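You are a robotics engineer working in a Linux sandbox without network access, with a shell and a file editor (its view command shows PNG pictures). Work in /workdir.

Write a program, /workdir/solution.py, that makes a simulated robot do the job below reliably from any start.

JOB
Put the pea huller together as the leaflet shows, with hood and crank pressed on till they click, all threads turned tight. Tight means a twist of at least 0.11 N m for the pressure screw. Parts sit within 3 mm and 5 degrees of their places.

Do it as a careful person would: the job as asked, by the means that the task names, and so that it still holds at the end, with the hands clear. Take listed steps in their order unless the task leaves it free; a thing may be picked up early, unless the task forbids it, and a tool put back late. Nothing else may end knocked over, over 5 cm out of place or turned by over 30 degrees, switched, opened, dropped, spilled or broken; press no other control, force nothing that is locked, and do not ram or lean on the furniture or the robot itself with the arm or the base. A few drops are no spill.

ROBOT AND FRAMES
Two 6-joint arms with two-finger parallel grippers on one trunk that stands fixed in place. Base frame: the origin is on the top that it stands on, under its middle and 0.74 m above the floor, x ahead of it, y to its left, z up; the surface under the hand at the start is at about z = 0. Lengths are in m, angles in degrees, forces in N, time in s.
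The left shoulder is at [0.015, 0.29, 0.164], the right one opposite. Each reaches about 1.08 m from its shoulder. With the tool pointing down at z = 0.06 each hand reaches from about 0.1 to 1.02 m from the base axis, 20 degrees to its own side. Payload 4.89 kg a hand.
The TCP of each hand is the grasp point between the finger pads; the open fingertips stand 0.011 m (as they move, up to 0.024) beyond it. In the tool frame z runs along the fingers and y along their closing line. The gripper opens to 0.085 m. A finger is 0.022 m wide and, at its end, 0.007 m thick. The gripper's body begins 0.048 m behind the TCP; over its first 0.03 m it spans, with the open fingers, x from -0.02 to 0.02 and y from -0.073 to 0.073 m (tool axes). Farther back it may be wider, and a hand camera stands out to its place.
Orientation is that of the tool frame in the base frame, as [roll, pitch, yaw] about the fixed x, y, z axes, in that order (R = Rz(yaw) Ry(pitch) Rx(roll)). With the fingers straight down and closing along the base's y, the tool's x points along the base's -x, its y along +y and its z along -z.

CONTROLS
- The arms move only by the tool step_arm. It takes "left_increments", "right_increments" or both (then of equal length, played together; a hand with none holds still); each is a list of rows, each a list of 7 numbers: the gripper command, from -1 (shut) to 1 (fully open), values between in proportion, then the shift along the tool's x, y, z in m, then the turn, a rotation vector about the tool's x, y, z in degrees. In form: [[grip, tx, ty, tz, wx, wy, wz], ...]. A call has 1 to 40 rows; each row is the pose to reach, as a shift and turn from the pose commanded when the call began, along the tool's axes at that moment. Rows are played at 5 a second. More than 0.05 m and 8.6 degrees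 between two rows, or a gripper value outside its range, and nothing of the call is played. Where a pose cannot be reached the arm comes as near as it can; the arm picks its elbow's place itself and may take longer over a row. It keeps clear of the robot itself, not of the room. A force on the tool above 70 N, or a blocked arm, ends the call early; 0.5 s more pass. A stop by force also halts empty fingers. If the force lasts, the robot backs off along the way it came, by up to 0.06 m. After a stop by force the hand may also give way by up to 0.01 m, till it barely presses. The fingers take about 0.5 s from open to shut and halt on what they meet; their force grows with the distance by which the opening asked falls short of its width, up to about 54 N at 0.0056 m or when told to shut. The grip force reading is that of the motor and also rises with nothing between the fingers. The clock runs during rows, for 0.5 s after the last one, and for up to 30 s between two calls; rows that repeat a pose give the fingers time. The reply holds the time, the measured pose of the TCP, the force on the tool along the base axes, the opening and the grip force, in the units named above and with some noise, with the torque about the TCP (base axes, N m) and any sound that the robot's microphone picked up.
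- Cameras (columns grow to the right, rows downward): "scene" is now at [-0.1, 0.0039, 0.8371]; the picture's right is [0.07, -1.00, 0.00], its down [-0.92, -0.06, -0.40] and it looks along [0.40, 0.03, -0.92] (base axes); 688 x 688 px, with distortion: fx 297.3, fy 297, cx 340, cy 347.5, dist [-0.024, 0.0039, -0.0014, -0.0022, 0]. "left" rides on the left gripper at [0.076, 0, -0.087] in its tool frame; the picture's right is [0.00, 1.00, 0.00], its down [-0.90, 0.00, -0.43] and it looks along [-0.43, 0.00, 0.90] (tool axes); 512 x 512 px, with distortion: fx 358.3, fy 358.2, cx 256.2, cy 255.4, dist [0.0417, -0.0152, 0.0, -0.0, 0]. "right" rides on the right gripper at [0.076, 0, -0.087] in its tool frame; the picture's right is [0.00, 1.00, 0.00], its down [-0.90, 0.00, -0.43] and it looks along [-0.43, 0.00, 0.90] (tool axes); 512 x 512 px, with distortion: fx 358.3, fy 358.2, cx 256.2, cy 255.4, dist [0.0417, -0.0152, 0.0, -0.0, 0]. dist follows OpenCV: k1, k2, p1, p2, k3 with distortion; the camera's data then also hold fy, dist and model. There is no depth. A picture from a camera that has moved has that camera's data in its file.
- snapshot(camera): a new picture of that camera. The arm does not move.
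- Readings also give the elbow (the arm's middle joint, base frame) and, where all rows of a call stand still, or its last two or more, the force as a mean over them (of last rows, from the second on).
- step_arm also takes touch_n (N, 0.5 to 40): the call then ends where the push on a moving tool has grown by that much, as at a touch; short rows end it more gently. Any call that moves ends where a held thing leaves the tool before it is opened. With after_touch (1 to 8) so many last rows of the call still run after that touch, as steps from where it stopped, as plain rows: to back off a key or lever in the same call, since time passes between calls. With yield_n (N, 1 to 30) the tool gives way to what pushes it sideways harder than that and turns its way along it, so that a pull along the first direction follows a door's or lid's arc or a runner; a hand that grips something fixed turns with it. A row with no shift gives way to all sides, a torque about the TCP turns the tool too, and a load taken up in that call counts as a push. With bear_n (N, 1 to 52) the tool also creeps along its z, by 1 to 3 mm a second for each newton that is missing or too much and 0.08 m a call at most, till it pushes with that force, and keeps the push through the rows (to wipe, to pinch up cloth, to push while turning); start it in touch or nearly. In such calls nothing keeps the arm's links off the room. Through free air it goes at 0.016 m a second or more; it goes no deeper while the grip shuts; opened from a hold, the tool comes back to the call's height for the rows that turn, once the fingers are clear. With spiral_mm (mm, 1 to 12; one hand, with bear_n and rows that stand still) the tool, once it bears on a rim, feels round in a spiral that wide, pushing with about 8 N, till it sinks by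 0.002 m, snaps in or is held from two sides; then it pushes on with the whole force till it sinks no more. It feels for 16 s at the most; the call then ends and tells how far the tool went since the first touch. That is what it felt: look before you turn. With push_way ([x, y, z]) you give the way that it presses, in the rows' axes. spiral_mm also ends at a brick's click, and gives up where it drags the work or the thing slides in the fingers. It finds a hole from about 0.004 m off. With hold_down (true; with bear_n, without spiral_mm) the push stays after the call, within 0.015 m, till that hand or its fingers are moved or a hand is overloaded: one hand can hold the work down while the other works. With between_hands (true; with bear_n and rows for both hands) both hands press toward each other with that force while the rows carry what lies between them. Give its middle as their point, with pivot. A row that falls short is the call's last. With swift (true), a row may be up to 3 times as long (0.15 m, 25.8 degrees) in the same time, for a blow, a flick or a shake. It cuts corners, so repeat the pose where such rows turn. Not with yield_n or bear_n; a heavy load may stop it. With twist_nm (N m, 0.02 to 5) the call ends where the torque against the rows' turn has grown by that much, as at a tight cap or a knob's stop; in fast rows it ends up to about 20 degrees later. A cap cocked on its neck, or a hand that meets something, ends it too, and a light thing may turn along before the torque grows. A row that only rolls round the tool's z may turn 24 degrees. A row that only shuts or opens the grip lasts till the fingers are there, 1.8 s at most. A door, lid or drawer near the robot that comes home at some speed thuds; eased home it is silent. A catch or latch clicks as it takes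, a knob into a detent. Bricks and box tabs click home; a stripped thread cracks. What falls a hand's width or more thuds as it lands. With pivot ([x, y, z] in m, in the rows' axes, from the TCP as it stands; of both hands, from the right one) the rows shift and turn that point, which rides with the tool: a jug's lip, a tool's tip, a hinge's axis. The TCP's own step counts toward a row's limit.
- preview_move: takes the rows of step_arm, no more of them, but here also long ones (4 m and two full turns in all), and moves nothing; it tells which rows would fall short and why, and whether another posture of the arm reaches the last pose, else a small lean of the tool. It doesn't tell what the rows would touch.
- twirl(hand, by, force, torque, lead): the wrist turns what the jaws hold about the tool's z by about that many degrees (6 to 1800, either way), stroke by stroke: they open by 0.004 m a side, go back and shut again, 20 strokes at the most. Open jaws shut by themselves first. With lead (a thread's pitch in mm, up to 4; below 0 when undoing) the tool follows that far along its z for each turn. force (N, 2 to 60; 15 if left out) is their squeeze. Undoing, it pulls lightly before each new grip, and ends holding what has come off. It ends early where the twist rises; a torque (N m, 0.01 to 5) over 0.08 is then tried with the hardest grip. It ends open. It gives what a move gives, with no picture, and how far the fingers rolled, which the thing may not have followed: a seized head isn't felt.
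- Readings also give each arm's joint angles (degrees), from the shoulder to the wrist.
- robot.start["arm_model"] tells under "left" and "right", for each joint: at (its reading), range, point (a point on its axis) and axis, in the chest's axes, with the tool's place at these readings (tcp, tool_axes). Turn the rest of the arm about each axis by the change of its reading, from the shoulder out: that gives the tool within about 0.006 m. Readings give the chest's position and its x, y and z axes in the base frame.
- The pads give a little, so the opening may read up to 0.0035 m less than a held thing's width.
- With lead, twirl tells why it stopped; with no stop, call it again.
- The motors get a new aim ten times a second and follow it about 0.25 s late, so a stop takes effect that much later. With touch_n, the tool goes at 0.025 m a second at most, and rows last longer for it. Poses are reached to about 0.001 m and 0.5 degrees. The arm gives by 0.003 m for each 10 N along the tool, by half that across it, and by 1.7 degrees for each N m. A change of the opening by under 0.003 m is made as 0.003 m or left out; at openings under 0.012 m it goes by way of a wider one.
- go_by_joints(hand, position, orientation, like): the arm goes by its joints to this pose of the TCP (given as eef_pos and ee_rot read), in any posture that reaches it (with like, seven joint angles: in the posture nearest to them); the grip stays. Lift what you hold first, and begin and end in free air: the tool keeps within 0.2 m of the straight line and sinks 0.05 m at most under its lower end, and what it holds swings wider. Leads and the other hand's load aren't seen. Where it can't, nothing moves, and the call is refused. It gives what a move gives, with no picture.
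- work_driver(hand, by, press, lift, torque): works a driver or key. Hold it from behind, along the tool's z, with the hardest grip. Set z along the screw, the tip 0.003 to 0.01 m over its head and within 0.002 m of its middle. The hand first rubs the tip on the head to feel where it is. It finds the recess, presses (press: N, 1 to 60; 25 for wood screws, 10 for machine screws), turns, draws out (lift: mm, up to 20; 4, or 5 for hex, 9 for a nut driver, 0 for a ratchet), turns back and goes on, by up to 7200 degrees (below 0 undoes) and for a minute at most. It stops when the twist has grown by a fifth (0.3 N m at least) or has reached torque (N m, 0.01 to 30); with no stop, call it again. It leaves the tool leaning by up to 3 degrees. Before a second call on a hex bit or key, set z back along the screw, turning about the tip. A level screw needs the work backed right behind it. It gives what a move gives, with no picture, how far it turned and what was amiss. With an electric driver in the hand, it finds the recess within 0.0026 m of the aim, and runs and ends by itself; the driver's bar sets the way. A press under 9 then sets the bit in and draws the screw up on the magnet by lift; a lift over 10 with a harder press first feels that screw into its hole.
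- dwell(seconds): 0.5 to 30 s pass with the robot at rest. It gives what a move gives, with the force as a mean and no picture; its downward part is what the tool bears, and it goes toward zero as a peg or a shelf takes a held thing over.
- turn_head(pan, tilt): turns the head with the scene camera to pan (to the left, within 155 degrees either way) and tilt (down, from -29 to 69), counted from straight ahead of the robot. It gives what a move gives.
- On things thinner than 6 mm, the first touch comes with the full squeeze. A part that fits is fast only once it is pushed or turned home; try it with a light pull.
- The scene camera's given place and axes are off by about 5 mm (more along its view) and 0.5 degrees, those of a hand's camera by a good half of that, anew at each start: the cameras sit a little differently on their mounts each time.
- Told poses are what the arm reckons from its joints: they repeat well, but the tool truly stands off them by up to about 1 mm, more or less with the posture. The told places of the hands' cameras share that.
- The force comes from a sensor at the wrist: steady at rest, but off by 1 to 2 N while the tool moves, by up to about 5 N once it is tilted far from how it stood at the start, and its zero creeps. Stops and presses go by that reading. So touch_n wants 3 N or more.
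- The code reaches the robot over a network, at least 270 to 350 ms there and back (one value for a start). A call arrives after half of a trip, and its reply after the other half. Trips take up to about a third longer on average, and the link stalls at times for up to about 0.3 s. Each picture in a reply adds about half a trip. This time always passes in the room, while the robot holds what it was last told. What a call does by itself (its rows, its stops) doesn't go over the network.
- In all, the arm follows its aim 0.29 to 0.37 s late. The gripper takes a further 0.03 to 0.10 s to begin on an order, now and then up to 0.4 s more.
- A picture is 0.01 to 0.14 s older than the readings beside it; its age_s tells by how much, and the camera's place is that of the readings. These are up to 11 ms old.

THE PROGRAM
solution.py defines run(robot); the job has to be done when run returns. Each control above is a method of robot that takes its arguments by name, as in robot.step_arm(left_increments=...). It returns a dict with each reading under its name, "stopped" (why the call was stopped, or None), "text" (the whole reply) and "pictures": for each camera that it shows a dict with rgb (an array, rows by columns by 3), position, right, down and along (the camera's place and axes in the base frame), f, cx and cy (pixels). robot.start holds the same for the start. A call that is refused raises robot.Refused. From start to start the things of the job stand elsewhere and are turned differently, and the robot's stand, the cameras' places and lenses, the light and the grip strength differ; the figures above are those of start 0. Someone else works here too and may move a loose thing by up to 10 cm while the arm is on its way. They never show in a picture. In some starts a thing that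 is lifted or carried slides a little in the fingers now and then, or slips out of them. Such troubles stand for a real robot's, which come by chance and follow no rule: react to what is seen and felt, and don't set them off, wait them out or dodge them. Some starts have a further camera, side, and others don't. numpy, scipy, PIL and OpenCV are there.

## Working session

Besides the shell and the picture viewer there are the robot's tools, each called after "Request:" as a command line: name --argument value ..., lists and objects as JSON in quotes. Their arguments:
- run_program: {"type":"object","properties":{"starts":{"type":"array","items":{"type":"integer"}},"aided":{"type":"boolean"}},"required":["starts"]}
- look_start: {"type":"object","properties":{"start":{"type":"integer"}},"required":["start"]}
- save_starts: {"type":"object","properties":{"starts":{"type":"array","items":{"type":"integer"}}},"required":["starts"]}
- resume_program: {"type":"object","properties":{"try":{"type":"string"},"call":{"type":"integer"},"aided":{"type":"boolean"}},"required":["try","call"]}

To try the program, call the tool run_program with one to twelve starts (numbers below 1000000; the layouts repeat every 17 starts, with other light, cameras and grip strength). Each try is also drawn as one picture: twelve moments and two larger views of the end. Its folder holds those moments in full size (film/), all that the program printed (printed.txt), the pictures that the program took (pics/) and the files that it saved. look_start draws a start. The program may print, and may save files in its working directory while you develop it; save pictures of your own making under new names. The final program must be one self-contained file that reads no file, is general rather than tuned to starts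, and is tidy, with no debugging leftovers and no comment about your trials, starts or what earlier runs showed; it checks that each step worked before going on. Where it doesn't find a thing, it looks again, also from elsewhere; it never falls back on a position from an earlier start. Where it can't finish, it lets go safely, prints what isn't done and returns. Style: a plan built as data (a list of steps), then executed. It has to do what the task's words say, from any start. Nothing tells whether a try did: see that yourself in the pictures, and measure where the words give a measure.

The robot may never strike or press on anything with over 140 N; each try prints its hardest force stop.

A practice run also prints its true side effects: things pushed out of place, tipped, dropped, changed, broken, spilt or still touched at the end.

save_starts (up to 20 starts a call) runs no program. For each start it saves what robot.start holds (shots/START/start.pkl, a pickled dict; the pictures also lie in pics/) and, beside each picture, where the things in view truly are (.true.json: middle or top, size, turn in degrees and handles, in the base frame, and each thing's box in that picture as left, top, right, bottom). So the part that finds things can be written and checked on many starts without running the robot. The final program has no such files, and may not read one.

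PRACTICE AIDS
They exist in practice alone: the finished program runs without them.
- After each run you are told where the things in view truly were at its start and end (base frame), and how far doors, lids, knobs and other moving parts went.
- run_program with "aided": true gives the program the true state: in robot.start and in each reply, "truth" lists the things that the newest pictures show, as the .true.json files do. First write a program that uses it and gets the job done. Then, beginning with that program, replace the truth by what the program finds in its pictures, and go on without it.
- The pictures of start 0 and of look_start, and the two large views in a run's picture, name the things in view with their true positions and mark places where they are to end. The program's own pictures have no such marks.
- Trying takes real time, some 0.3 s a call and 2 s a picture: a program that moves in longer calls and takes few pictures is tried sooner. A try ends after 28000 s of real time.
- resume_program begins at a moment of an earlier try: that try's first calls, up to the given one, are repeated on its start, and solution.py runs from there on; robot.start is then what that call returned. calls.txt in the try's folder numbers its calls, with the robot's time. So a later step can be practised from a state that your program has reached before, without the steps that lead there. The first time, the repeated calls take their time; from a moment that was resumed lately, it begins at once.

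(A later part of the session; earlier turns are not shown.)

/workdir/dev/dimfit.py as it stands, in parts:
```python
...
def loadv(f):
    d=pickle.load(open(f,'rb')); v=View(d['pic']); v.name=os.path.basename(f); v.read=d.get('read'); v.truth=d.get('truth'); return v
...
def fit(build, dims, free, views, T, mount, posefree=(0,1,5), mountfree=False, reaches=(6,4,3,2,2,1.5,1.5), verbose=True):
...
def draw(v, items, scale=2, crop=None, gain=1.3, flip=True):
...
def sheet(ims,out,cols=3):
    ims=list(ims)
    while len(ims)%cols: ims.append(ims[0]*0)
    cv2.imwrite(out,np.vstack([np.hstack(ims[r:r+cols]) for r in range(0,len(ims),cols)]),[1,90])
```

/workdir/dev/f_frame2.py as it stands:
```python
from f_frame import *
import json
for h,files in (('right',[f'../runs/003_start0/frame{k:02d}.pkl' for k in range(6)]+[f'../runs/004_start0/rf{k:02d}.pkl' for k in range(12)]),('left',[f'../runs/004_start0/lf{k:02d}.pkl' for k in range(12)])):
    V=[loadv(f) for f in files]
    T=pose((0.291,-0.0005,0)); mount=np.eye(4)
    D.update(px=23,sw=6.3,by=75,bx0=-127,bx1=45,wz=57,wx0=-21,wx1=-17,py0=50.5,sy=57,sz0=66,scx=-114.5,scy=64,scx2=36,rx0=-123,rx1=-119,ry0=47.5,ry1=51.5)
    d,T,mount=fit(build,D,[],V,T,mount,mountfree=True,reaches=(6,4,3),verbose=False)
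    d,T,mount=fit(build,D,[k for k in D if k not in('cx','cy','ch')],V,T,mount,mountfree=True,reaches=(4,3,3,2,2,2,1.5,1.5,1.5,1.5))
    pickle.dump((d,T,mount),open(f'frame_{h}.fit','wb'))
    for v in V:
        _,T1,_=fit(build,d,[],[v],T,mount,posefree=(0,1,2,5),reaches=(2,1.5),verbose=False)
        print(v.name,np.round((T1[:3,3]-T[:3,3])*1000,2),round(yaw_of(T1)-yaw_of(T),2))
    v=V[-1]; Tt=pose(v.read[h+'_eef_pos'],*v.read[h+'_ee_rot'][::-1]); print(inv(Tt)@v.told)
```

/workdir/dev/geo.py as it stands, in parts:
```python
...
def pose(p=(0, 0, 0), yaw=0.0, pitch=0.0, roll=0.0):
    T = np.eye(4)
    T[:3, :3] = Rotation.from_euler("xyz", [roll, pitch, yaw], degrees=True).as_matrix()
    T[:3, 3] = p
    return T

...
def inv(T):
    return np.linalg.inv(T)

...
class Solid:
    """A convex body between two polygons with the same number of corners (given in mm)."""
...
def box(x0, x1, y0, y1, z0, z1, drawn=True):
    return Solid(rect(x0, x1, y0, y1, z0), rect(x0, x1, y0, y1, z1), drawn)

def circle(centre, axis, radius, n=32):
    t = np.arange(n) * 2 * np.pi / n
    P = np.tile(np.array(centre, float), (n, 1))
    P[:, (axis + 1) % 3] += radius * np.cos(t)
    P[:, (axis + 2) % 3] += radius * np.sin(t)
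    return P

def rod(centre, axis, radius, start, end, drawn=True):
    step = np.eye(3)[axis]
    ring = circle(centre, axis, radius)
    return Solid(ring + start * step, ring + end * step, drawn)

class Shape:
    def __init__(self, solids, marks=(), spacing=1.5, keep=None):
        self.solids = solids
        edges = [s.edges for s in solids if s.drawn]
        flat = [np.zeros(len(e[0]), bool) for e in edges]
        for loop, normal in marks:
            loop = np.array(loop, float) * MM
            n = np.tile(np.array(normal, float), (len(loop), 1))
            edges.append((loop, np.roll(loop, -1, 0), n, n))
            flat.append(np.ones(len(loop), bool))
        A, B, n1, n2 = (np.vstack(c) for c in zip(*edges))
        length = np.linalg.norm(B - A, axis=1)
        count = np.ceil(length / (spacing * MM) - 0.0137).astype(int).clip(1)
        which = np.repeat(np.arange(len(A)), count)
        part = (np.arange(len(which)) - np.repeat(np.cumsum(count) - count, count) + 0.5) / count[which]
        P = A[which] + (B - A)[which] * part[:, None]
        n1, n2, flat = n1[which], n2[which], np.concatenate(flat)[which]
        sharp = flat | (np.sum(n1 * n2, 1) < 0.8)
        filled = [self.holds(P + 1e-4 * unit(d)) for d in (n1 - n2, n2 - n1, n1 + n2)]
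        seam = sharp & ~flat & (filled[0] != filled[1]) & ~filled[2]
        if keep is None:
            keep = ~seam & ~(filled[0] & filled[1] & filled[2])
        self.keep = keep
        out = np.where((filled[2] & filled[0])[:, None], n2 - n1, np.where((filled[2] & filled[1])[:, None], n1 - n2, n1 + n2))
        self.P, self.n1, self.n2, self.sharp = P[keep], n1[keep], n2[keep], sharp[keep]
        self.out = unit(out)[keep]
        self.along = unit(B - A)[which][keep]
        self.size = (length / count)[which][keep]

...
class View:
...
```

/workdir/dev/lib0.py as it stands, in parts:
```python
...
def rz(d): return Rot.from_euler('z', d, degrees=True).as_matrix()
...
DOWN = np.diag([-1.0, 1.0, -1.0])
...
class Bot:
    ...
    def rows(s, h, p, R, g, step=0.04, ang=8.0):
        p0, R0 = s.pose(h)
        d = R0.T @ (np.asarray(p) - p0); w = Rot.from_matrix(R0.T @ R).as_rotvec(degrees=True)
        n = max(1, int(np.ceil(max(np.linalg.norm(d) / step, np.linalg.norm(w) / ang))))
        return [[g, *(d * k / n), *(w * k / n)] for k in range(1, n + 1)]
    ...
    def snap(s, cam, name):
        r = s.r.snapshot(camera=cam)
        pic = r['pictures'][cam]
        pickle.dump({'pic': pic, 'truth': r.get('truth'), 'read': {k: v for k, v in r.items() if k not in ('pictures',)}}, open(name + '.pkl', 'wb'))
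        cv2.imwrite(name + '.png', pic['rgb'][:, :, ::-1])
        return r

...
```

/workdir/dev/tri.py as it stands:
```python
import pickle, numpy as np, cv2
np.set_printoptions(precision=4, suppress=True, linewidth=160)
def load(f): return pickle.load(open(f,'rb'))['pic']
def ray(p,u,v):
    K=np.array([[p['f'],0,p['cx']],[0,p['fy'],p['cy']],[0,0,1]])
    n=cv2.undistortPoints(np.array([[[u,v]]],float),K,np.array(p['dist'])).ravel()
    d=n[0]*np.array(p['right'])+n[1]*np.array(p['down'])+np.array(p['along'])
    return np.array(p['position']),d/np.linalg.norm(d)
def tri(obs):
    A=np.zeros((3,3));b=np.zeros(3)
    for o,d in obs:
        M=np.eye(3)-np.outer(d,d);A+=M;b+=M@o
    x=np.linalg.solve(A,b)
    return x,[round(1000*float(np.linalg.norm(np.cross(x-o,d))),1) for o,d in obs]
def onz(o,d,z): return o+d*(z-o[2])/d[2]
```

```bash
cd /workdir/dev; python3 - <<'EOF'
s=open('geo.py').read()
s=s.replace("""astype(int).clip(1)
        which""","""astype(int).clip(1)
        if keep is not None: count, keep = keep
        which""").replace("self.keep = keep","self.keep = (count, keep)")
open('geo.py','w').write(s)
EOF
time python3 f_frame2.py
```

```text
{'bx0': '-127.59+-0.05', 'bx1': '45.33+-0.06', 'by': '74.92+-0.03', 'bz': '6.00+-0.08', 'py0': '50.99+-0.03', 'py1': '63.19+-0.04', 'px': '23.77+-0.03', 'sw': '6.57+-0.03', 'sb': '73.71+-0.18', 'top': '134.65+-0.08', 'sx': '-33.84+-0.04', 'sy': '57.00+-0.04', 'sr': '10.55+-0.03', 'sz0': '65.51+-0.17', 'sz1': '85.15+-0.09', 'hr': '4.05+-0.05', 'rx0': '-123.11+-0.05', 'rx1': '-119.34+-0.05', 'ry0': '47.65+-0.03', 'ry1': '51.50+-0.03', 'rz': '12.46+-0.07', 'rxe': '-30.16+-0.16', 'wx0': '-15.85+-0.06', 'wx1': '-15.86+-0.05', 'wz': '53.22+-0.16', 'scx': '-114.83+-0.08', 'scy': '64.27+-0.07', 'scr': '5.03+-0.05', 'scx2':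 '36.08+-0.14'}
pose [ 0.2911 -0.0004  0.    ] [ 0.     0.    -0.037] mount [ 0.02   -0.5718 -3.9932] [-0.0512  0.0753  0.0082] rms 0.38836468348783143
frame00.pkl [-0.29 -0.12 -0.05] -0.03
frame01.pkl [0.12 0.03 0.45] -0.03
frame02.pkl [-0.11 -0.2   0.75] -0.02
frame03.pkl [ 0.32  0.06 -0.46] -0.04
frame04.pkl [-0.4  -0.13 -0.3 ] -0.02
frame05.pkl [-0.01  0.23  0.23] 0.05
rf00.pkl [ 0.34 -0.23  0.6 ] 0.02
rf01.pkl [-0.   -0.1  -0.06] -0.06
rf02.pkl [ 0.08 -0.38 -0.57] 0.0
rf03.pkl [-0.16  0.19 -0.15] -0.01
rf04.pkl [0.01 0.02 0.03] -0.01
rf05.pkl [ 0.19  0.03 -0.25] 0.03
rf06.pkl [-0.28  0.01 -0.06] 0.07
rf07.pkl [0.72 0.07 0.5 ] 0.04
rf08.pkl [0.05 0.05 0.43] -0.01
rf09.pkl [ 0.04  0.04 -0.21] 0.0
rf10.pkl [ 0.02 -0.74  0.21] -0.03
rf11.pkl [-0.09 -0.05  0.16] -0.02Traceback (most recent call last):
  File "/workdir/dev/f_frame2.py", line 13, in <module>
    v=V[-1]; Tt=pose(v.read[h+'_eef_pos'],*v.read[h+'_ee_rot'][::-1]); print(inv(Tt)@v.told)
                     ~~~~~~^^^^^^^^^^^^^^
KeyError: 'right_eef_pos'

real	0m8.550s
user	0m14.421s
sys	0m0.116s
```

```bash
cd /workdir/dev; sed -i 's/^    v=V\[-1\]; Tt.*$//; s/wz=57,wx0=-21,wx1=-17/wz=58,wx0=-20,wx1=-15.5/; s/^    for v in V:/    for v in []:/' f_frame2.py; python3 f_frame2.py; python3 - <<'EOF'
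from dimfit import *
Ts=[]
for s in range(17):
    st=pickle.load(open(f'../shots/{s}/start.pkl','rb'))
    for h in('left','right'):
        v=View(st['pictures'][h]); Tt=pose(st[h+'_eef_pos'],*st[h+'_ee_rot'][::-1]); Ts.append(inv(Tt)@v.told)
print(np.mean(Ts,0), np.std(Ts,0), Rotation.from_matrix(np.mean(Ts,0)[:3,:3]).as_euler('xyz',degrees=True))
EOF
cd ..; python3 - <<'EOF'
import sys; sys.path.insert(0,'dev')
from tri import *
def mk(names,run='003_start0'):
    P=[load(f'runs/{run}/{n}.pkl') for n in names]
    def R(X,Y):
        k=int(X//510)+4*int(Y//494); X%=510; Y%=494
        return ray(P[k],451-((X+.5)/1.3-.5),379-((Y+.5)/1.3-.5))
    return R
R=mk([f'pan{k:02d}' for k in range(3)]+[f'chute{k:02d}' for k in range(5)])
for k,v in {'panFR':[(381,324),(879,281),(1208,331)],'panFL':[(143,341),(657,294),(1211,162)],'panBL':[(138,93),(673,131),(1404,153)],'panBR':[(356,80),(838,127),(1465,315)],'handleEnd':[(270,442),(779,396),(1122,243)],'handleRoot':[(265,337),(770,296),(1207,238)]}.items(): print(k,*tri([R(*q) for q in v]))
R=mk([f'hood{k:02d}' for k in range(4)]+[f'crank{k:02d}' for k in range(4)])
for k,v in {'holeL':[(88,236),(629,225),(1181,338),(1808,331)],'holeR':[(428,262),(907,240),(1342,159),(1778,168)],'cFL':[(36,320),(573,278),(1227,422),(1896,355)],'cFR':[(469,354),(958,302),(1406,166),(1825,155)],'cBL':[(63,153),(620,179),(1094,323),(1728,368)],
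 'hubmouth':[(165,858),(680,846),(1324,836),(1879,791)],'handleend':[(334,634),(833,664),(1236,680),(1708,710)]}.items(): print(k,*tri([R(*q) for q in v]))
R=mk([f'roll{k:02d}' for k in range(4)]+[f'small{k:02d}' for k in range(4)])
for k,v in {'wlong':[(460,345),(980,319),(1297,473),(1672,381)],'wshort':[(55,311),(563,294)],'bR':[(398,176),(888,197),(1420,316),(1864,337)],'bL':[(80,153),(617,184)],'restFR':[(428,401),(967,411),(1609,401)],'restBR':[(428,131),(912,188),(1500,359),(1945,424)],'restBL':[(65,103),(607,173),(1884,187)]}.items(): print(k,*tri([R(*q) for q in v]))
P=[load(f'runs/004_start0/ch{k:02d}.pkl') for k in range(1,6)]
def R(X,Y):
    k=int(X//512)+4*int(Y//512); return ray(P[k],511-X%512,511-Y%512)
for k,v in {'earNear':[(226,455),(742,431),(1176,405),(1689,354),(163,950)],'pinNear':[(227,490),(741,476),(1178,436),(1689,381)],'wallFrontTop':[(347,395),(862,372),(1284,423),(1718,416),(256,976)],'wallBackTop':[(206,410),(722,381),(1183,360),(1704,322),(159,914)],'skirtbot':[(342,447),(860,438),(1281,484),(1721,464),(262,997)],'farwallFront':[(298,286),(813,299),(1374,320),(1899,367),(332,835)],'farwallBack':[(204,292),(721,304),(1287,290),(1845,297),(247,798)],'ribFront':[(318,330),(834,326),(1337,359),(1815,387),(299,893)],'ribBack':[(205,340),(721,334),(1243,317),(1777,308),(207,848)],'lip':[(191,438),(706,419),(1176,380)]}.items(): print(k,*tri([R(*q) for q in v]))
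EOF
```

```text
{'bx0': '-127.59+-0.05', 'bx1': '45.33+-0.06', 'by': '74.91+-0.03', 'bz': '6.01+-0.08', 'py0': '50.99+-0.03', 'py1': '63.16+-0.04', 'px': '23.78+-0.03', 'sw': '6.56+-0.03', 'sb': '73.71+-0.18', 'top': '134.77+-0.09', 'sx': '-33.84+-0.04', 'sy': '57.00+-0.04', 'sr': '10.55+-0.03', 'sz0': '65.54+-0.17', 'sz1': '85.17+-0.09', 'hr': '4.05+-0.05', 'rx0': '-123.11+-0.05', 'rx1': '-119.34+-0.05', 'ry0': '47.64+-0.03', 'ry1': '51.50+-0.03', 'rz': '12.49+-0.07', 'rxe': '-30.16+-0.16', 'wx0': '-15.88+-0.05', 'wx1': '-12.01+-0.06', 'wz': '53.40+-0.16', 'scx': '-114.83+-0.08', 'scy': '64.26+-0.07', 'scr': '5.03+-0.05', 'scx2': '36.07+-0.14'}
pose [ 0.2912 -0.0004  0.    ] [ 0.      0.     -0.0282] mount [ 0.0213 -0.5461 -3.9974] [-0.0491  0.0767  0.0014] rms 0.3869875520043164
{'bx0': '-127.25+-0.06', 'bx1': '44.77+-0.07', 'by': '74.67+-0.04', 'bz': '8.19+-0.13', 'py0': '51.10+-0.03', 'py1': '63.07+-0.04', 'px': '23.81+-0.03', 'sw': '6.37+-0.04', 'sb': '75.06+-0.21', 'top': '136.37+-0.12', 'sx': '-34.03+-0.05', 'sy': '57.02+-0.04', 'sr': '10.56+-0.03', 'sz0': '66.95+-0.24', 'sz1': '86.15+-0.13', 'hr': '4.03+-0.06', 'rx0': '-123.24+-0.06', 'rx1': '-119.51+-0.06', 'ry0': '47.61+-0.03', 'ry1': '51.50+-0.04', 'rz': '13.62+-0.10', 'rxe': '-30.34+-0.19', 'wx0': '-16.22+-0.05', 'wx1': '-12.24+-0.07', 'wz': '54.46+-0.20', 'scx': '-114.88+-0.09', 'scy': '64.08+-0.08', 'scr': '5.11+-0.06', 'scx2': '35.50+-0.17'}
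pose [ 0.2907 -0.0001  0.    ] [0.     0.     0.0024] mount [ 1.2298 -0.8805 -0.6936] [-0.1667  0.1352 -0.1686] rms 0.35288932097712533
[[ 0.0001 -0.9026 -0.4305  0.0764]
 [ 1.      0.0003 -0.0002 -0.0001]
 [ 0.0003 -0.4305  0.9026 -0.0866]
 [ 0.      0.      0.      1.    ]] [[0.0008 0.0004 0.0009 0.0004]
 [0.     0.0007 0.0011 0.0004]
 [0.001  0.0009 0.0004 0.0003]
 [0.     0.     0.     0.    ]] [-25.4992  -0.019   89.9916]
panFR [0.2211 0.1129 0.0367] [0.9, 0.2, 1.1]
panFL [0.2147 0.2017 0.037 ] [0.4, 0.3, 0.3]
panBL [0.3132 0.2088 0.0363] [0.9, 0.2, 0.8]
panBR [0.3173 0.1182 0.0375] [0.4, 0.9, 1.0]
handleEnd [0.1793 0.1548 0.0326] [0.2, 0.8, 0.9]
handleRoot [0.216  0.1568 0.0338] [0.9, 0.3, 1.1]
holeL [0.3961 0.3982 0.0258] [1.0, 0.9, 0.4, 1.5]
holeR [0.3874 0.2846 0.0264] [1.0, 0.9, 0.6, 1.2]
cFL [0.3691 0.4127 0.0259] [1.3, 1.3, 1.6, 1.4]
cFR [0.3585 0.2742 0.0265] [1.5, 1.5, 0.5, 2.3]
cBL [0.4247 0.4085 0.0264] [0.8, 0.6, 0.0, 1.3]
hubmouth [ 0.1247 -0.1501  0.0113] [1.5, 0.6, 0.4, 1.7]
handleend [ 0.1961 -0.2046  0.0085] [0.7, 1.1, 1.6, 1.1]
wlong [ 0.295  -0.3267  0.0267] [1.1, 0.8, 1.6, 0.4]
wshort [ 0.3077 -0.1733  0.0243] [0.4, 0.4]
bR [ 0.3589 -0.3079  0.0261] [1.2, 0.5, 1.2, 0.5]
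bL [ 0.3698 -0.1786  0.0249] [0.0, 0.0]
restFR [ 0.2713 -0.3195  0.0088] [0.7, 0.2, 0.6]
restBR [ 0.3827 -0.3284  0.0093] [0.8, 0.5, 0.7, 0.2]
restBL [ 0.3961 -0.1639  0.0091] [0.5, 0.2, 0.5]
earNear [0.2514 0.2931 0.0224] [0.7, 0.8, 0.7, 1.1, 0.4]
pinNear [0.2511 0.2911 0.0023] [0.3, 0.4, 0.3, 0.3]
wallFrontTop [0.3033 0.3116 0.0372] [0.6, 0.6, 0.4, 0.7, 1.5]
wallBackTop [0.2429 0.3032 0.0374] [0.5, 0.1, 0.5, 0.2, 0.2]
skirtbot [0.3041 0.3095 0.0045] [1.0, 0.3, 0.6, 0.3, 1.4]
farwallFront [0.2918 0.3967 0.0374] [0.5, 0.8, 0.7, 0.5, 0.8]
farwallBack [0.2314 0.3892 0.0364] [0.7, 0.2, 0.7, 0.8, 0.8]
ribFront [0.2975 0.3543 0.0385] [1.2, 1.5, 0.8, 0.7, 2.3]
ribBack [0.237  0.3458 0.0376] [0.4, 0.5, 0.5, 0.8, 1.0]
lip [0.2356 0.3019 0.0205] [0.7, 0.5, 0.4]
```

```bash
cd /workdir/dev; cat > f_parts.py <<'EOF'
from dimfit import *
import glob,sys
MR=pickle.load(open('frame_right.fit','rb'))[2]; ML=pickle.load(open('frame_left.fit','rb'))[2]
def G(d): return type('D',(),d)
def rrect(x,y,r,z,n=4):
    return [(sx*(x-r)+r*np.cos(a),sy*(y-r)+r*np.sin(a),z) for q,(sx,sy) in enumerate(((1,1),(-1,1),(-1,-1),(1,-1))) for a in (q+np.linspace(0,1,n))*np.pi/2]
def pan(d,keep=None):
    g=G(d); return Shape([Solid(rrect(g.x0,g.y0,g.r,0),rrect(g.x,g.y,g.r,g.h)),box(g.hx,-g.x+1,-g.hy,g.hy,g.hz0,g.hz1)],[(rrect(g.x-g.t,g.y-g.t,g.r-g.t,g.h),(0,0,1))],keep=keep)
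def hood(d,keep=None):
    g=G(d); return Shape([box(-g.x,g.x,-g.y,g.y,g.cz,g.h)]+[box(s*g.cx,s*g.x,-g.y,g.y,0,g.cz) for s in(1,-1)],[(circle((0,s*g.hy,g.h),2,g.hr,16),(0,0,1)) for s in(1,-1)],keep=keep)
def chute(d,keep=None):
    g=G(d); S=[box(g.x0,g.x1,-g.y,g.y,g.z0,g.z1),box(g.x0,g.rx1,-g.ry,g.ry,g.z1,g.rz),box(g.x0,g.x0+g.kt,-g.y,g.y,g.kz,g.z0)]
    for s in(1,-1): S+=[box(g.x0,g.wx1,s*g.wy,s*g.y,g.z1,g.wz),box(-g.ex,g.ex,s*g.y,s*g.ey,g.ez0,g.ez1),rod((0,s*57,0),2,g.pr,g.pz,g.ez0)]
    return Shape(S,keep=keep)
def roller(d,keep=None):
    g=G(d); return Shape([rod((0,0,0),1,g.r,-g.y,g.y),rod((0,0,0),1,g.cr,-g.cy,g.cy),rod((0,0,0),1,g.sr,g.y0,g.y1)],keep=keep)
def block(d,keep=None):
    g=G(d); return Shape([box(-g.wx,g.wx,-g.wy,g.wy,0,g.h)]+[box(-g.x,g.x,s*g.wy,s*g.y,0,g.h) for s in(1,-1)],keep=keep,spacing=1)
def screw(d,keep=None):
    g=G(d); return Shape([rod((0,0,0),2,g.r,g.z,g.h),rod((0,0,0),2,g.sr,0,g.z)],keep=keep)
def crank(d,keep=None):
    g=G(d); return Shape([rod((0,0,0),1,g.r,-g.l,0),box(0,g.ax,g.ay0,g.ay1,-g.az,g.az),rod((g.hx,0,0),1,g.hr,g.hy0,g.hy1)],[(circle((0,0,0),1,g.br,16),(0,1,0))],keep=keep)
r3='../runs/003_start0/'; r4='../runs/004_start0/'
J=dict(
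pan=(pan,dict(x=50,y=46,x0=49,y0=45,r=7,h=36,t=2,hx=-88,hy=8,hz0=22,hz1=33),pose((0.265,0.1613,0),4),r3+'pan*.pkl',ML,(0,1,5),['t']),
hood=(hood,dict(x=28,y=70,h=26,cz=20,cx=13,hy=57,hr=4),pose((0.392,0.342,0),-4),r3+'hood*.pkl',ML,(0,1,5),[]),
chute=(chute,dict(x0=-55,x1=13,y=44,z0=17,z1=20,rx1=6,ry=6,rz=37,kt=3,kz=0,wx1=6,wy=42,wz=37,ex=7,ey=64,ez0=17,ez1=21,pr=3.5,pz=0),pose((0.243,0.3467,0),188),r4+'ch0[1-7].pkl',MR,(0,1,4,5),[]),
white=(roller,dict(r=15,y=47,cr=9,cy=50,sr=6,y0=-90,y1=66),pose((0.2998,-0.238,0.023),-4),r3+'roll*.pkl',MR,(0,1,2,5),[]),
black=(roller,dict(r=15,y=47,cr=9,cy=50,sr=6,y0=-66,y1=66),pose((0.364,-0.243,0.023),-4),r3+'roll*.pkl',MR,(0,1,2,5),[]),
block=(block,dict(wx=6,wy=6.5,h=30,x=10.5,y=11),pose((0.428,-0.282,0),69),r3+'small*.pkl',MR,(0,1,5),[]),
screw=(screw,dict(r=13,z=15,h=28,sr=4),pose((0.441,-0.356,0)),r3+'small*.pkl',MR,(0,1),[]),
crank=(crank,dict(r=10,l=24,ax=61,ay0=-25,ay1=-18,az=6,hx=55,hr=9,hy0=-70,hy1=-26,br=6),pose((0.123,-0.149,0.010),15),r3+'crank*.pkl',MR,(0,1,2,4,5),[]))
ims=[]
for n in (sys.argv[1:] or J):
    b,D,T,pat,mount,pf,fix=J[n]; V=[loadv(f) for f in sorted(glob.glob(pat))]; print(n)
    d,T,_=fit(b,D,[],V,T,mount,posefree=pf,reaches=(8,6,4),verbose=False)
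    d,T,_=fit(b,D,[k for k in D if k not in fix],V,T,mount,posefree=pf,reaches=(5,4,3,3,2,2,2,1.5))
    sc={'block':3.5,'screw':3.5,'crank':2,'chute':2}.get(n,1.4)
    ims+=[draw(v,[(b(d),T)],sc,(480,400)) for v in (V[1],V[-1] if n!='chute' else V[3])]
sheet(ims,'../tmp/a.jpg',4)
EOF
python3 f_parts.py
```

```text
pan
{'x': '50.07+-0.04', 'y': '46.15+-0.03', 'x0': '48.13+-0.12', 'y0': '44.48+-0.09', 'r': '7.71+-0.18', 'h': '36.14+-0.07', 'hx': '-87.26+-0.10', 'hy': '8.47+-0.05', 'hz0': '23.77+-0.23', 'hz1': '32.71+-0.15'}
pose [0.2658 0.1618 0.    ] [0.     0.     4.1309] mount [ 1.2298 -0.8805 -0.6936] [-0.1667  0.1352 -0.1686] rms 0.3286665329560082
hood
{'x': '28.17+-0.02', 'y': '70.21+-0.04', 'h': '26.36+-0.05', 'cz': '20.37+-0.16', 'cx': '12.79+-0.09', 'hy': '57.11+-0.08', 'hr': '4.17+-0.05'}
pose [0.3924 0.3427 0.    ] [ 0.      0.     -4.1638] mount [ 1.2298 -0.8805 -0.6936] [-0.1667  0.1352 -0.1686] rms 0.2359432598369688
chute
{'x0': '-55.80+-0.06', 'x1': '15.01+-0.07', 'y': '44.01+-0.03', 'z0': '15.73+-0.09', 'z1': '20.72+-0.06', 'rx1': '7.95+-0.11', 'ry': '5.71+-0.04', 'rz': '36.25+-0.07', 'kt': '1.78+-0.12', 'kz': '0.39+-0.19', 'wx1': '7.93+-0.10', 'wy': '43.94+-0.03', 'wz': '37.74+-0.06', 'ex': '7.10+-0.04', 'ey': '64.58+-0.09', 'ez0': '18.21+-0.13', 'ez1': '20.87+-0.10', 'pr': '4.07+-0.10', 'pz': '0.27+-0.28'}
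pose [0.2436 0.3469 0.    ] [   0.        0.1306 -172.4743] mount [ 0.0213 -0.5461 -3.9974] [-0.0491  0.0767  0.0014] rms 0.4032578142896044
white
{'r': '15.13+-0.03', 'y': '44.71+-0.06', 'cr': '8.85+-0.10', 'cy': '48.86+-0.08', 'sr': '5.80+-0.05', 'y0': '-88.61+-0.11', 'y1': '65.01+-0.16'}
pose [ 0.3014 -0.2385  0.0229] [ 0.      0.     -4.5392] mount [ 0.0213 -0.5461 -3.9974] [-0.0491  0.0767  0.0014] rms 0.4315343151909074
black
{'r': '14.86+-0.04', 'y': '44.42+-0.07', 'cr': '9.03+-0.10', 'cy': '48.79+-0.10', 'sr': '5.91+-0.07', 'y0': '-64.62+-0.14', 'y1': '64.81+-0.19'}
pose [ 0.3648 -0.2435  0.0232] [ 0.      0.     -4.8605] mount [ 0.0213 -0.5461 -3.9974] [-0.0491  0.0767  0.0014] rms 0.42177915741375926
block
{'wx': '6.11+-0.06', 'wy': '6.63+-0.05', 'h': '29.23+-0.09', 'x': '10.75+-0.07', 'y': '10.35+-0.04'}
pose [ 0.4281 -0.2828  0.    ] [ 0.      0.     69.4742] mount [ 0.0213 -0.5461 -3.9974] [-0.0491  0.0767  0.0014] rms 0.35815262166689454
screw
{'r': '12.91+-0.04', 'z': '16.84+-0.13', 'h': '26.56+-0.09', 'sr': '3.71+-0.12'}
pose [ 0.4411 -0.3569  0.    ] [0. 0. 0.] mount [ 0.0213 -0.5461 -3.9974] [-0.0491  0.0767  0.0014] rms 0.42011640414629037
crank
{'r': '10.09+-0.05', 'l': '24.29+-0.09', 'ax': '61.64+-0.14', 'ay0': '-24.25+-0.09', 'ay1': '-16.00+-0.09', 'az': '5.90+-0.07', 'hx': '54.91+-0.09', 'hr': '10.16+-0.04', 'hy0': '-69.21+-0.19', 'hy1': '-25.04+-0.16', 'br': '5.37+-0.22'}
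pose [ 0.1236 -0.1491  0.0093] [ 0.003  -0.4251 15.4596] mount [ 0.0213 -0.5461 -3.9974] [-0.0491  0.0767  0.0014] rms 0.3470280077233914
```

View /workdir/tmp/a.jpg

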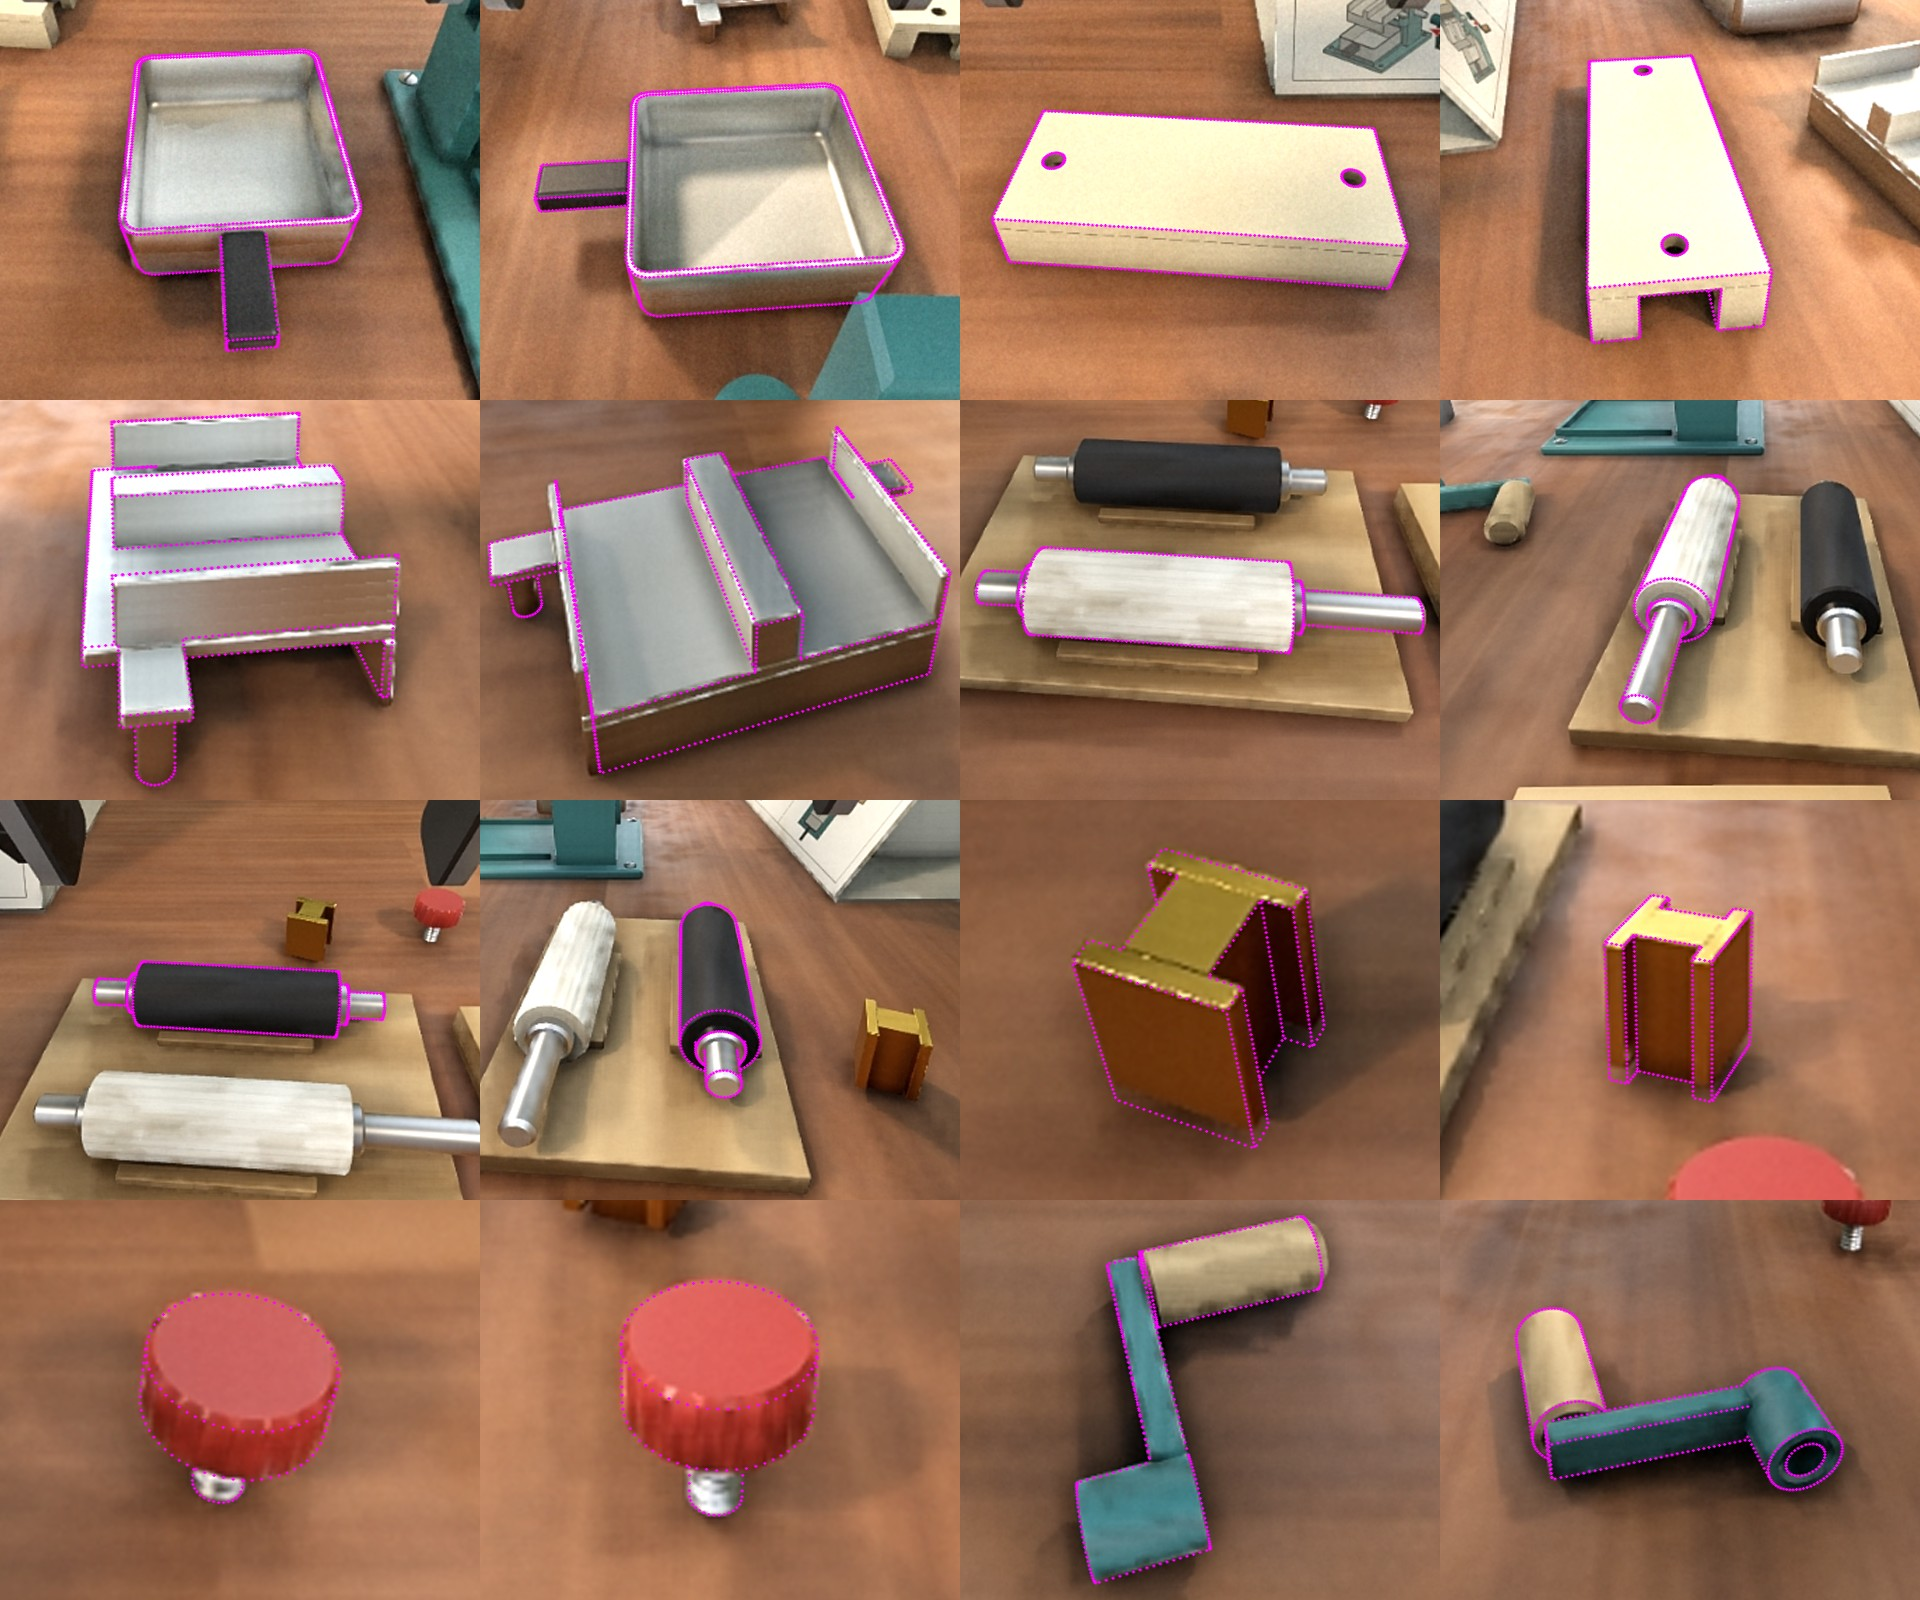

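```bash
cd /workdir/dev; cat > f_pads.py <<'EOF'
import dimfit
from dimfit import *
dimfit.finger_mask=lambda uv: np.zeros(len(uv),bool)
MR=pickle.load(open('frame_right.fit','rb'))[2]
CAM=pose((0.0764,0,-0.0866),90,0,-25.5)
def pads(d,keep=None):
    g=type('D',(),d); sh=Shape([box(-11,11,s*g.w+g.o,s*(g.w+g.t)+g.o,g.tip-g.l,g.tip) for s in(1,-1)],keep=keep,spacing=1)
    full=sh.outline
    sh.outline=lambda eye: (lambda i: i[sh.P[i,0]>0.0109])(full(eye))
    return sh
ims=[]
for k,(w,tip) in enumerate(((64.1,18),(42,22),(30,23),(21.3,24),(10.1,24),(0,24),(84.8,11))):
    v=loadv(f'../runs/004_start0/grip{k}.pkl'); T=v.told@inv(CAM)
    D=dict(w=w/2,t=6.5,tip=tip,l=37.5,o=0)
    d,_,_=fit(pads,D,list(D),[v],T,MR,posefree=(),reaches=(8,6,4,3,2,2),verbose=False); print(w,{a:round(float(b),2) for a,b in d.items()})
    ims.append(draw(v,[(pads(d),T)],1.5,None,2.0,False)[400:700])
sheet(ims[::2],'../tmp/a.jpg',2)
EOF
python3 f_pads.py
```

```text
64.1 {'w': 33.6, 't': 5.22, 'tip': 15.21, 'l': 34.01, 'o': -0.29}
42 {'w': 22.6, 't': 5.2, 'tip': 19.72, 'l': 34.31, 'o': -0.29}
30 {'w': 16.61, 't': 5.21, 'tip': 21.12, 'l': 34.36, 'o': -0.28}
21.3 {'w': 12.11, 't': 5.23, 'tip': 21.67, 'l': 34.44, 'o': -0.28}
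10.1 {'w': 6.6, 't': 5.22, 'tip': 21.87, 'l': 34.41, 'o': -0.28}
0 {'w': -0.38, 't': 6.12, 'tip': 21.33, 'l': 34.25, 'o': -0.28}
84.8 {'w': 43.9, 't': 5.21, 'tip': 8.71, 'l': 34.44, 'o': -0.29}
```

View /workdir/tmp/a.jpg

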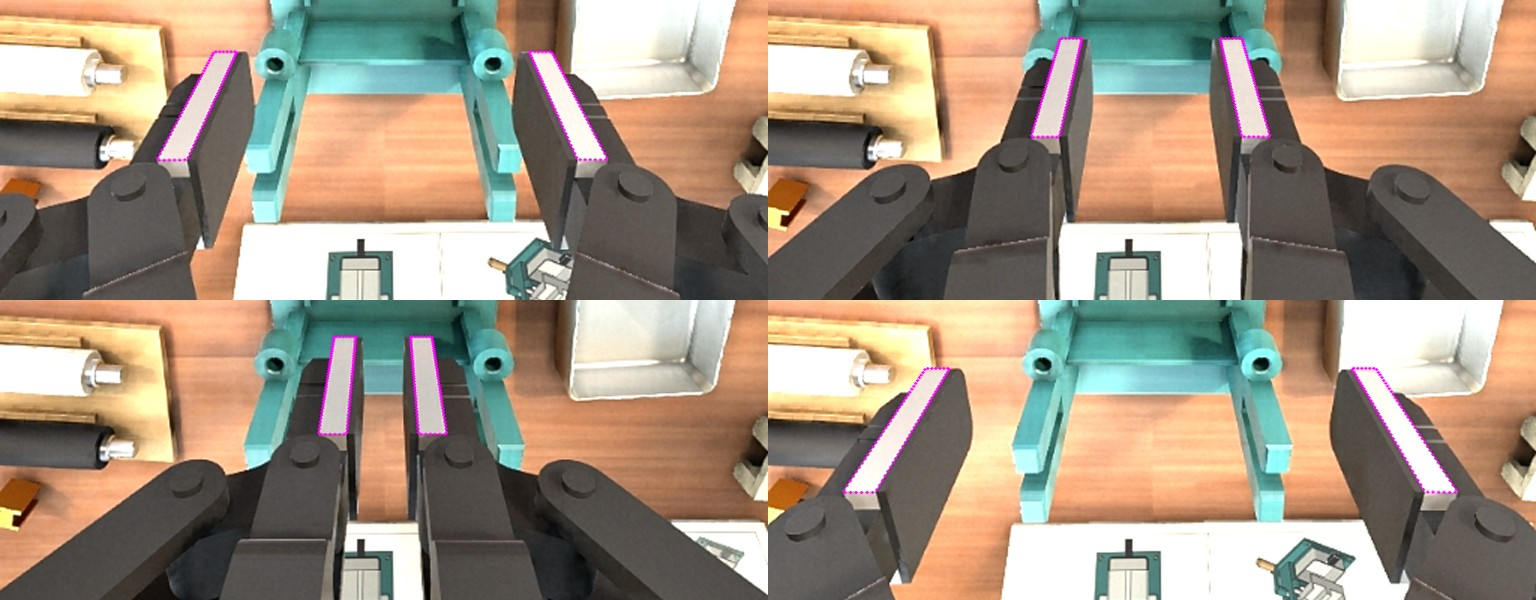

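```bash
cd /workdir; cat > dev/e4.py <<'EOF'
BASE = {'left': np.array([0.06, 0.42]), 'right': np.array([0.06, -0.42])}
def polar_path(b, h, p, yaw, start=None):
    p0, R0 = b.pose(h) if start is None else start
    y0 = np.degrees(np.arctan2(-R0[1, 0], -R0[0, 0]))
    d0, d1 = p0[:2] - BASE[h], np.array(p[:2]) - BASE[h]
    a0, a1 = np.degrees(np.arctan2(d0[1], d0[0])), np.degrees(np.arctan2(d1[1], d1[0]))
    r0, r1 = np.hypot(*d0), np.hypot(*d1)
    s = 1 if h == 'left' else -1
    h0, h1 = a0 + s * np.degrees(np.arcsin(min(1, 0.134 / r0))), a1 + s * np.degrees(np.arcsin(min(1, 0.134 / r1)))
    w = lambda a: (a + 180) % 360 - 180
    y0 = h0 + w(y0 - h0); y1 = h1 + w(yaw - h1)
    n = int(max(abs(a1 - a0) / 7, abs(y1 - y0) / 8, np.linalg.norm([np.radians(a1 - a0) * max(r0, r1), r1 - r0, p[2] - p0[2]]) / 0.045)) + 1
    out = []
    for t in np.arange(1, n + 1) / n:
        a, r = np.radians(a0 + (a1 - a0) * t), r0 + (r1 - r0) * t
        out.append((np.array([BASE[h][0] + r * np.cos(a), BASE[h][1] + r * np.sin(a), p0[2] + (p[2] - p0[2]) * t]), rz(y0 + (y1 - y0) * t) @ DOWN))
    return out
def torows(b, h, path, g=None):
    p0, R0 = b.pose(h); rows = []; prev = np.zeros(3)
    for p, R in path:
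        w = Rot.from_matrix(R0.T @ R).as_rotvec(degrees=True)
        n = np.linalg.norm(w)
        if n > 1 and np.linalg.norm(w - 360 * w / n - prev) < np.linalg.norm(w - prev): w = w - 360 * w / n
        prev = w
        rows.append([float(v) for v in (b.grip[h] if g is None else g, *(R0.T @ (p - p0)), *w)])
    return rows
def travel(b, h, p, yaw):
    path = polar_path(b, h, p, yaw)
    while path:
        b.last = b.r.step_arm(**{h + '_increments': torows(b, h, path[:20])}); path = path[20:]
    print(h, b.pose(h)[0], p, b.last[h + '_joint angles'], b.last[h + '_elbow'], b.last['stopped'])
def probe(b, h, p, yaw, g=-0.1, top=0.25):
    path = polar_path(b, h, [p[0], p[1], top], yaw)
    path = path[::-1][::3][::-1] + [(np.array(p), rz(yaw) @ DOWN)]
    t = b.r.preview_move(**{h + '_increments': torows(b, h, path, g)})['text']
    if 'every row' in t: return '.'
    return ('O' if 'other arm' in t else 'B' if 'body' in t else 'S' if 'itself' in t else '?') 
def run(robot):
    b = Bot(robot)
    travel(b, 'left', [0.06 - 0.33, 0.42 + 0.36, 0.38], 140)
    travel(b, 'right', [0.3, 0.0, 0.25], 0)
    b.snap('scene', 'scene')
    print('far arm round the left base; columns yaw offset of look direction from direction toward the base')
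    for ang in (-120, -90, -60, -30, 0, 20):
        for r in (0.12, 0.14, 0.16, 0.19, 0.22):
            p = [0.06 + r * np.cos(np.radians(ang)), 0.42 + r * np.sin(np.radians(ang)), 0.035]
            print(ang, r, np.round(p, 3), ''.join(probe(b, 'right', p, ang + 180 + o) for o in (0, 45, 90, 135, 180, 225, 270, 315)))
    print('own base')
    for z in (0.025, 0.06, 0.12, 0.18, 0.25):
        print(z, [''.join(probe(b, 'right', [0.06 + r * 0.866, -0.42 + r * 0.5, z], y, top=z+0.01) for y in (30, 120, -60)) for r in (0.19, 0.2, 0.21, 0.22, 0.23, 0.24, 0.26)])
    print('mast')
    for x in (0.0, 0.04, 0.08, 0.12, 0.16):
        print(x, [''.join(probe(b, 'right', [x, y, 0.03], yaw) for yaw in (0, 90, -90, 170)) for y in (-0.16, -0.12, -0.08, -0.04, 0.0, 0.06, 0.12, 0.18)])
EOF
cat dev/lib0.py dev/e4.py > solution.py
```

```text
(no output)
```

Request:
run_program --starts '[0]'

```text
start 0: the program ran to its end; ended at 157 s after 510 calls; force stops 0; side effects: none; picture: runs/005_start0/film.png
truly, at the start (base frame, m): pea pan middle [0.246, 0.16, 0.018], turned -86.0 degrees; white drive roller middle [0.299, -0.25, 0.023], turned 70.0 degrees; black rubber roller middle [0.364, -0.243, 0.023], turned 11.0 degrees; bearing block middle [0.213, -0.363, 0.015], turned 111.0 degrees; bearing block middle [0.428, -0.282, 0.015], turned -21.0 degrees; feed chute middle [0.262, 0.349, 0.019], turned 98.0 degrees; huller hood middle [0.392, 0.342, 0.013], turned 86.0 degrees; pressure screw middle [0.441, -0.356, 0.014], turned 170.0 degrees; huller crank middle [0.159, -0.176, 0.01], turned 15.0 degrees; huller leaflet middle [0.56, 0.096, 0.133], turned -89.0 degrees; roller rest middle [0.332, -0.24, 0.007], turned -94.0 degrees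; screw holder middle [0.315, -0.365, 0.009], turned 0.0 degrees
truly, at the end (base frame, m): pea pan middle [0.246, 0.16, 0.018], turned -86.0 degrees; white drive roller middle [0.299, -0.25, 0.023], turned 70.0 degrees; black rubber roller middle [0.364, -0.243, 0.023], turned 11.0 degrees; bearing block middle [0.213, -0.363, 0.015], turned 111.0 degrees; bearing block middle [0.428, -0.282, 0.015], turned -21.0 degrees; feed chute middle [0.262, 0.349, 0.019], turned 98.0 degrees; huller hood middle [0.392, 0.342, 0.013], turned 86.0 degrees; pressure screw middle [0.081, -0.276, 0.014], turned -21.0 degrees; pressure screw middle [0.441, -0.356, 0.014], turned 170.0 degrees; huller crank middle [0.159, -0.176, 0.01], turned 15.0 degrees; huller leaflet middle [0.56, 0.096, 0.133], turned -89.0 degrees; roller rest middle [0.332, -0.24, 0.007], turned -94.0 degrees; screw holder middle [0.315, -0.365, 0.009], turned 0.0 degrees
left [-0.2704  0.7789  0.3807] [-0.27, 0.78, 0.38] [-148.4, -2.9, 0.0, 87.9, 85.1, 90.3, -8.3] [0.0818, 0.4148, 0.588] None
right [0.2998 0.0001 0.2501] [0.3, 0.0, 0.25] [44.3, -2.0, 0.0, 106.2, 104.2, 90.2, 44.4] [0.045, -0.4249, 0.5891] None
far arm round the left base; columns yaw offset of look direction from direction toward the base
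-120 0.12 [0.    0.316 0.035] OOOOOOOO
-120 0.14 [-0.01   0.299  0.035] .BOBOBOB
-120 0.16 [-0.02   0.281  0.035] ..B.O.B.
-120 0.19 [-0.035  0.255  0.035] ........
-120 0.22 [-0.05   0.229  0.035] ........
-90 0.12 [0.06  0.3   0.035] OOOOOOOO
-90 0.14 [0.06  0.28  0.035] .BOBOBOB
-90 0.16 [0.06  0.26  0.035] ..B.O.B.
-90 0.19 [0.06  0.23  0.035] ........
-90 0.22 [0.06  0.2   0.035] ........
-60 0.12 [0.12  0.316 0.035] OOO?OOOO
-60 0.14 [0.13  0.299 0.035] .BO?OBOB
-60 0.16 [0.14  0.281 0.035] ..B?O.B.
-60 0.19 [0.155 0.255 0.035] ........
-60 0.22 [0.17  0.229 0.035] ........
-30 0.12 [0.164 0.36  0.035] OOOOOOOO
-30 0.14 [0.181 0.35  0.035] .OOOOOOB
-30 0.16 [0.199 0.34  0.035] ..B.O.B.
-30 0.19 [0.225 0.325 0.035] ........
-30 0.22 [0.251 0.31  0.035] ........
0 0.12 [0.18  0.42  0.035] OOOOOOOO
0 0.14 [0.2   0.42  0.035] OOOOOOOO
0 0.16 [0.22  0.42  0.035] OOOOOOO.
0 0.19 [0.25  0.42  0.035] ...OO...
0 0.22 [0.28  0.42  0.035] ????????
20 0.12 [0.173 0.461 0.035] OOOOOOOO
20 0.14 [0.192 0.468 0.035] OOOOOOOO
20 0.16 [0.21  0.475 0.035] ??O?????
20 0.19 [0.239 0.485 0.035] ????????
20 0.22 [0.267 0.495 0.035] ????????
own base
0.025 ['BBB', 'BBB', 'BBB', 'BBB', 'BBB', 'BBB', '...']
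0.06 ['BBB', 'BBB', 'BBB', '...', '...', '...', '...']
0.12 ['BBB', '...', '...', '...', '...', '...', '...']
0.18 ['...', '...', '...', '...', '...', '...', '...']
0.25 ['...', '...', '...', '...', '...', '...', '...']
mast
0.0 ['....', '....', 'B.BB', 'BBBB', 'BBBB', 'BBBB', 'BBBB', '....']
0.04 ['....', '....', 'B..B', 'BBBB', 'BBBB', 'BBBB', 'BBBB', '....']
0.08 ['....', '....', '....', '.BB.', 'BBB.', '....', '....', '....']
0.12 ['....', '....', '....', '....', '....', '....', '....', '....']
0.16 ['....', '....', '....', '....', '....', '....', '....', '....']
```

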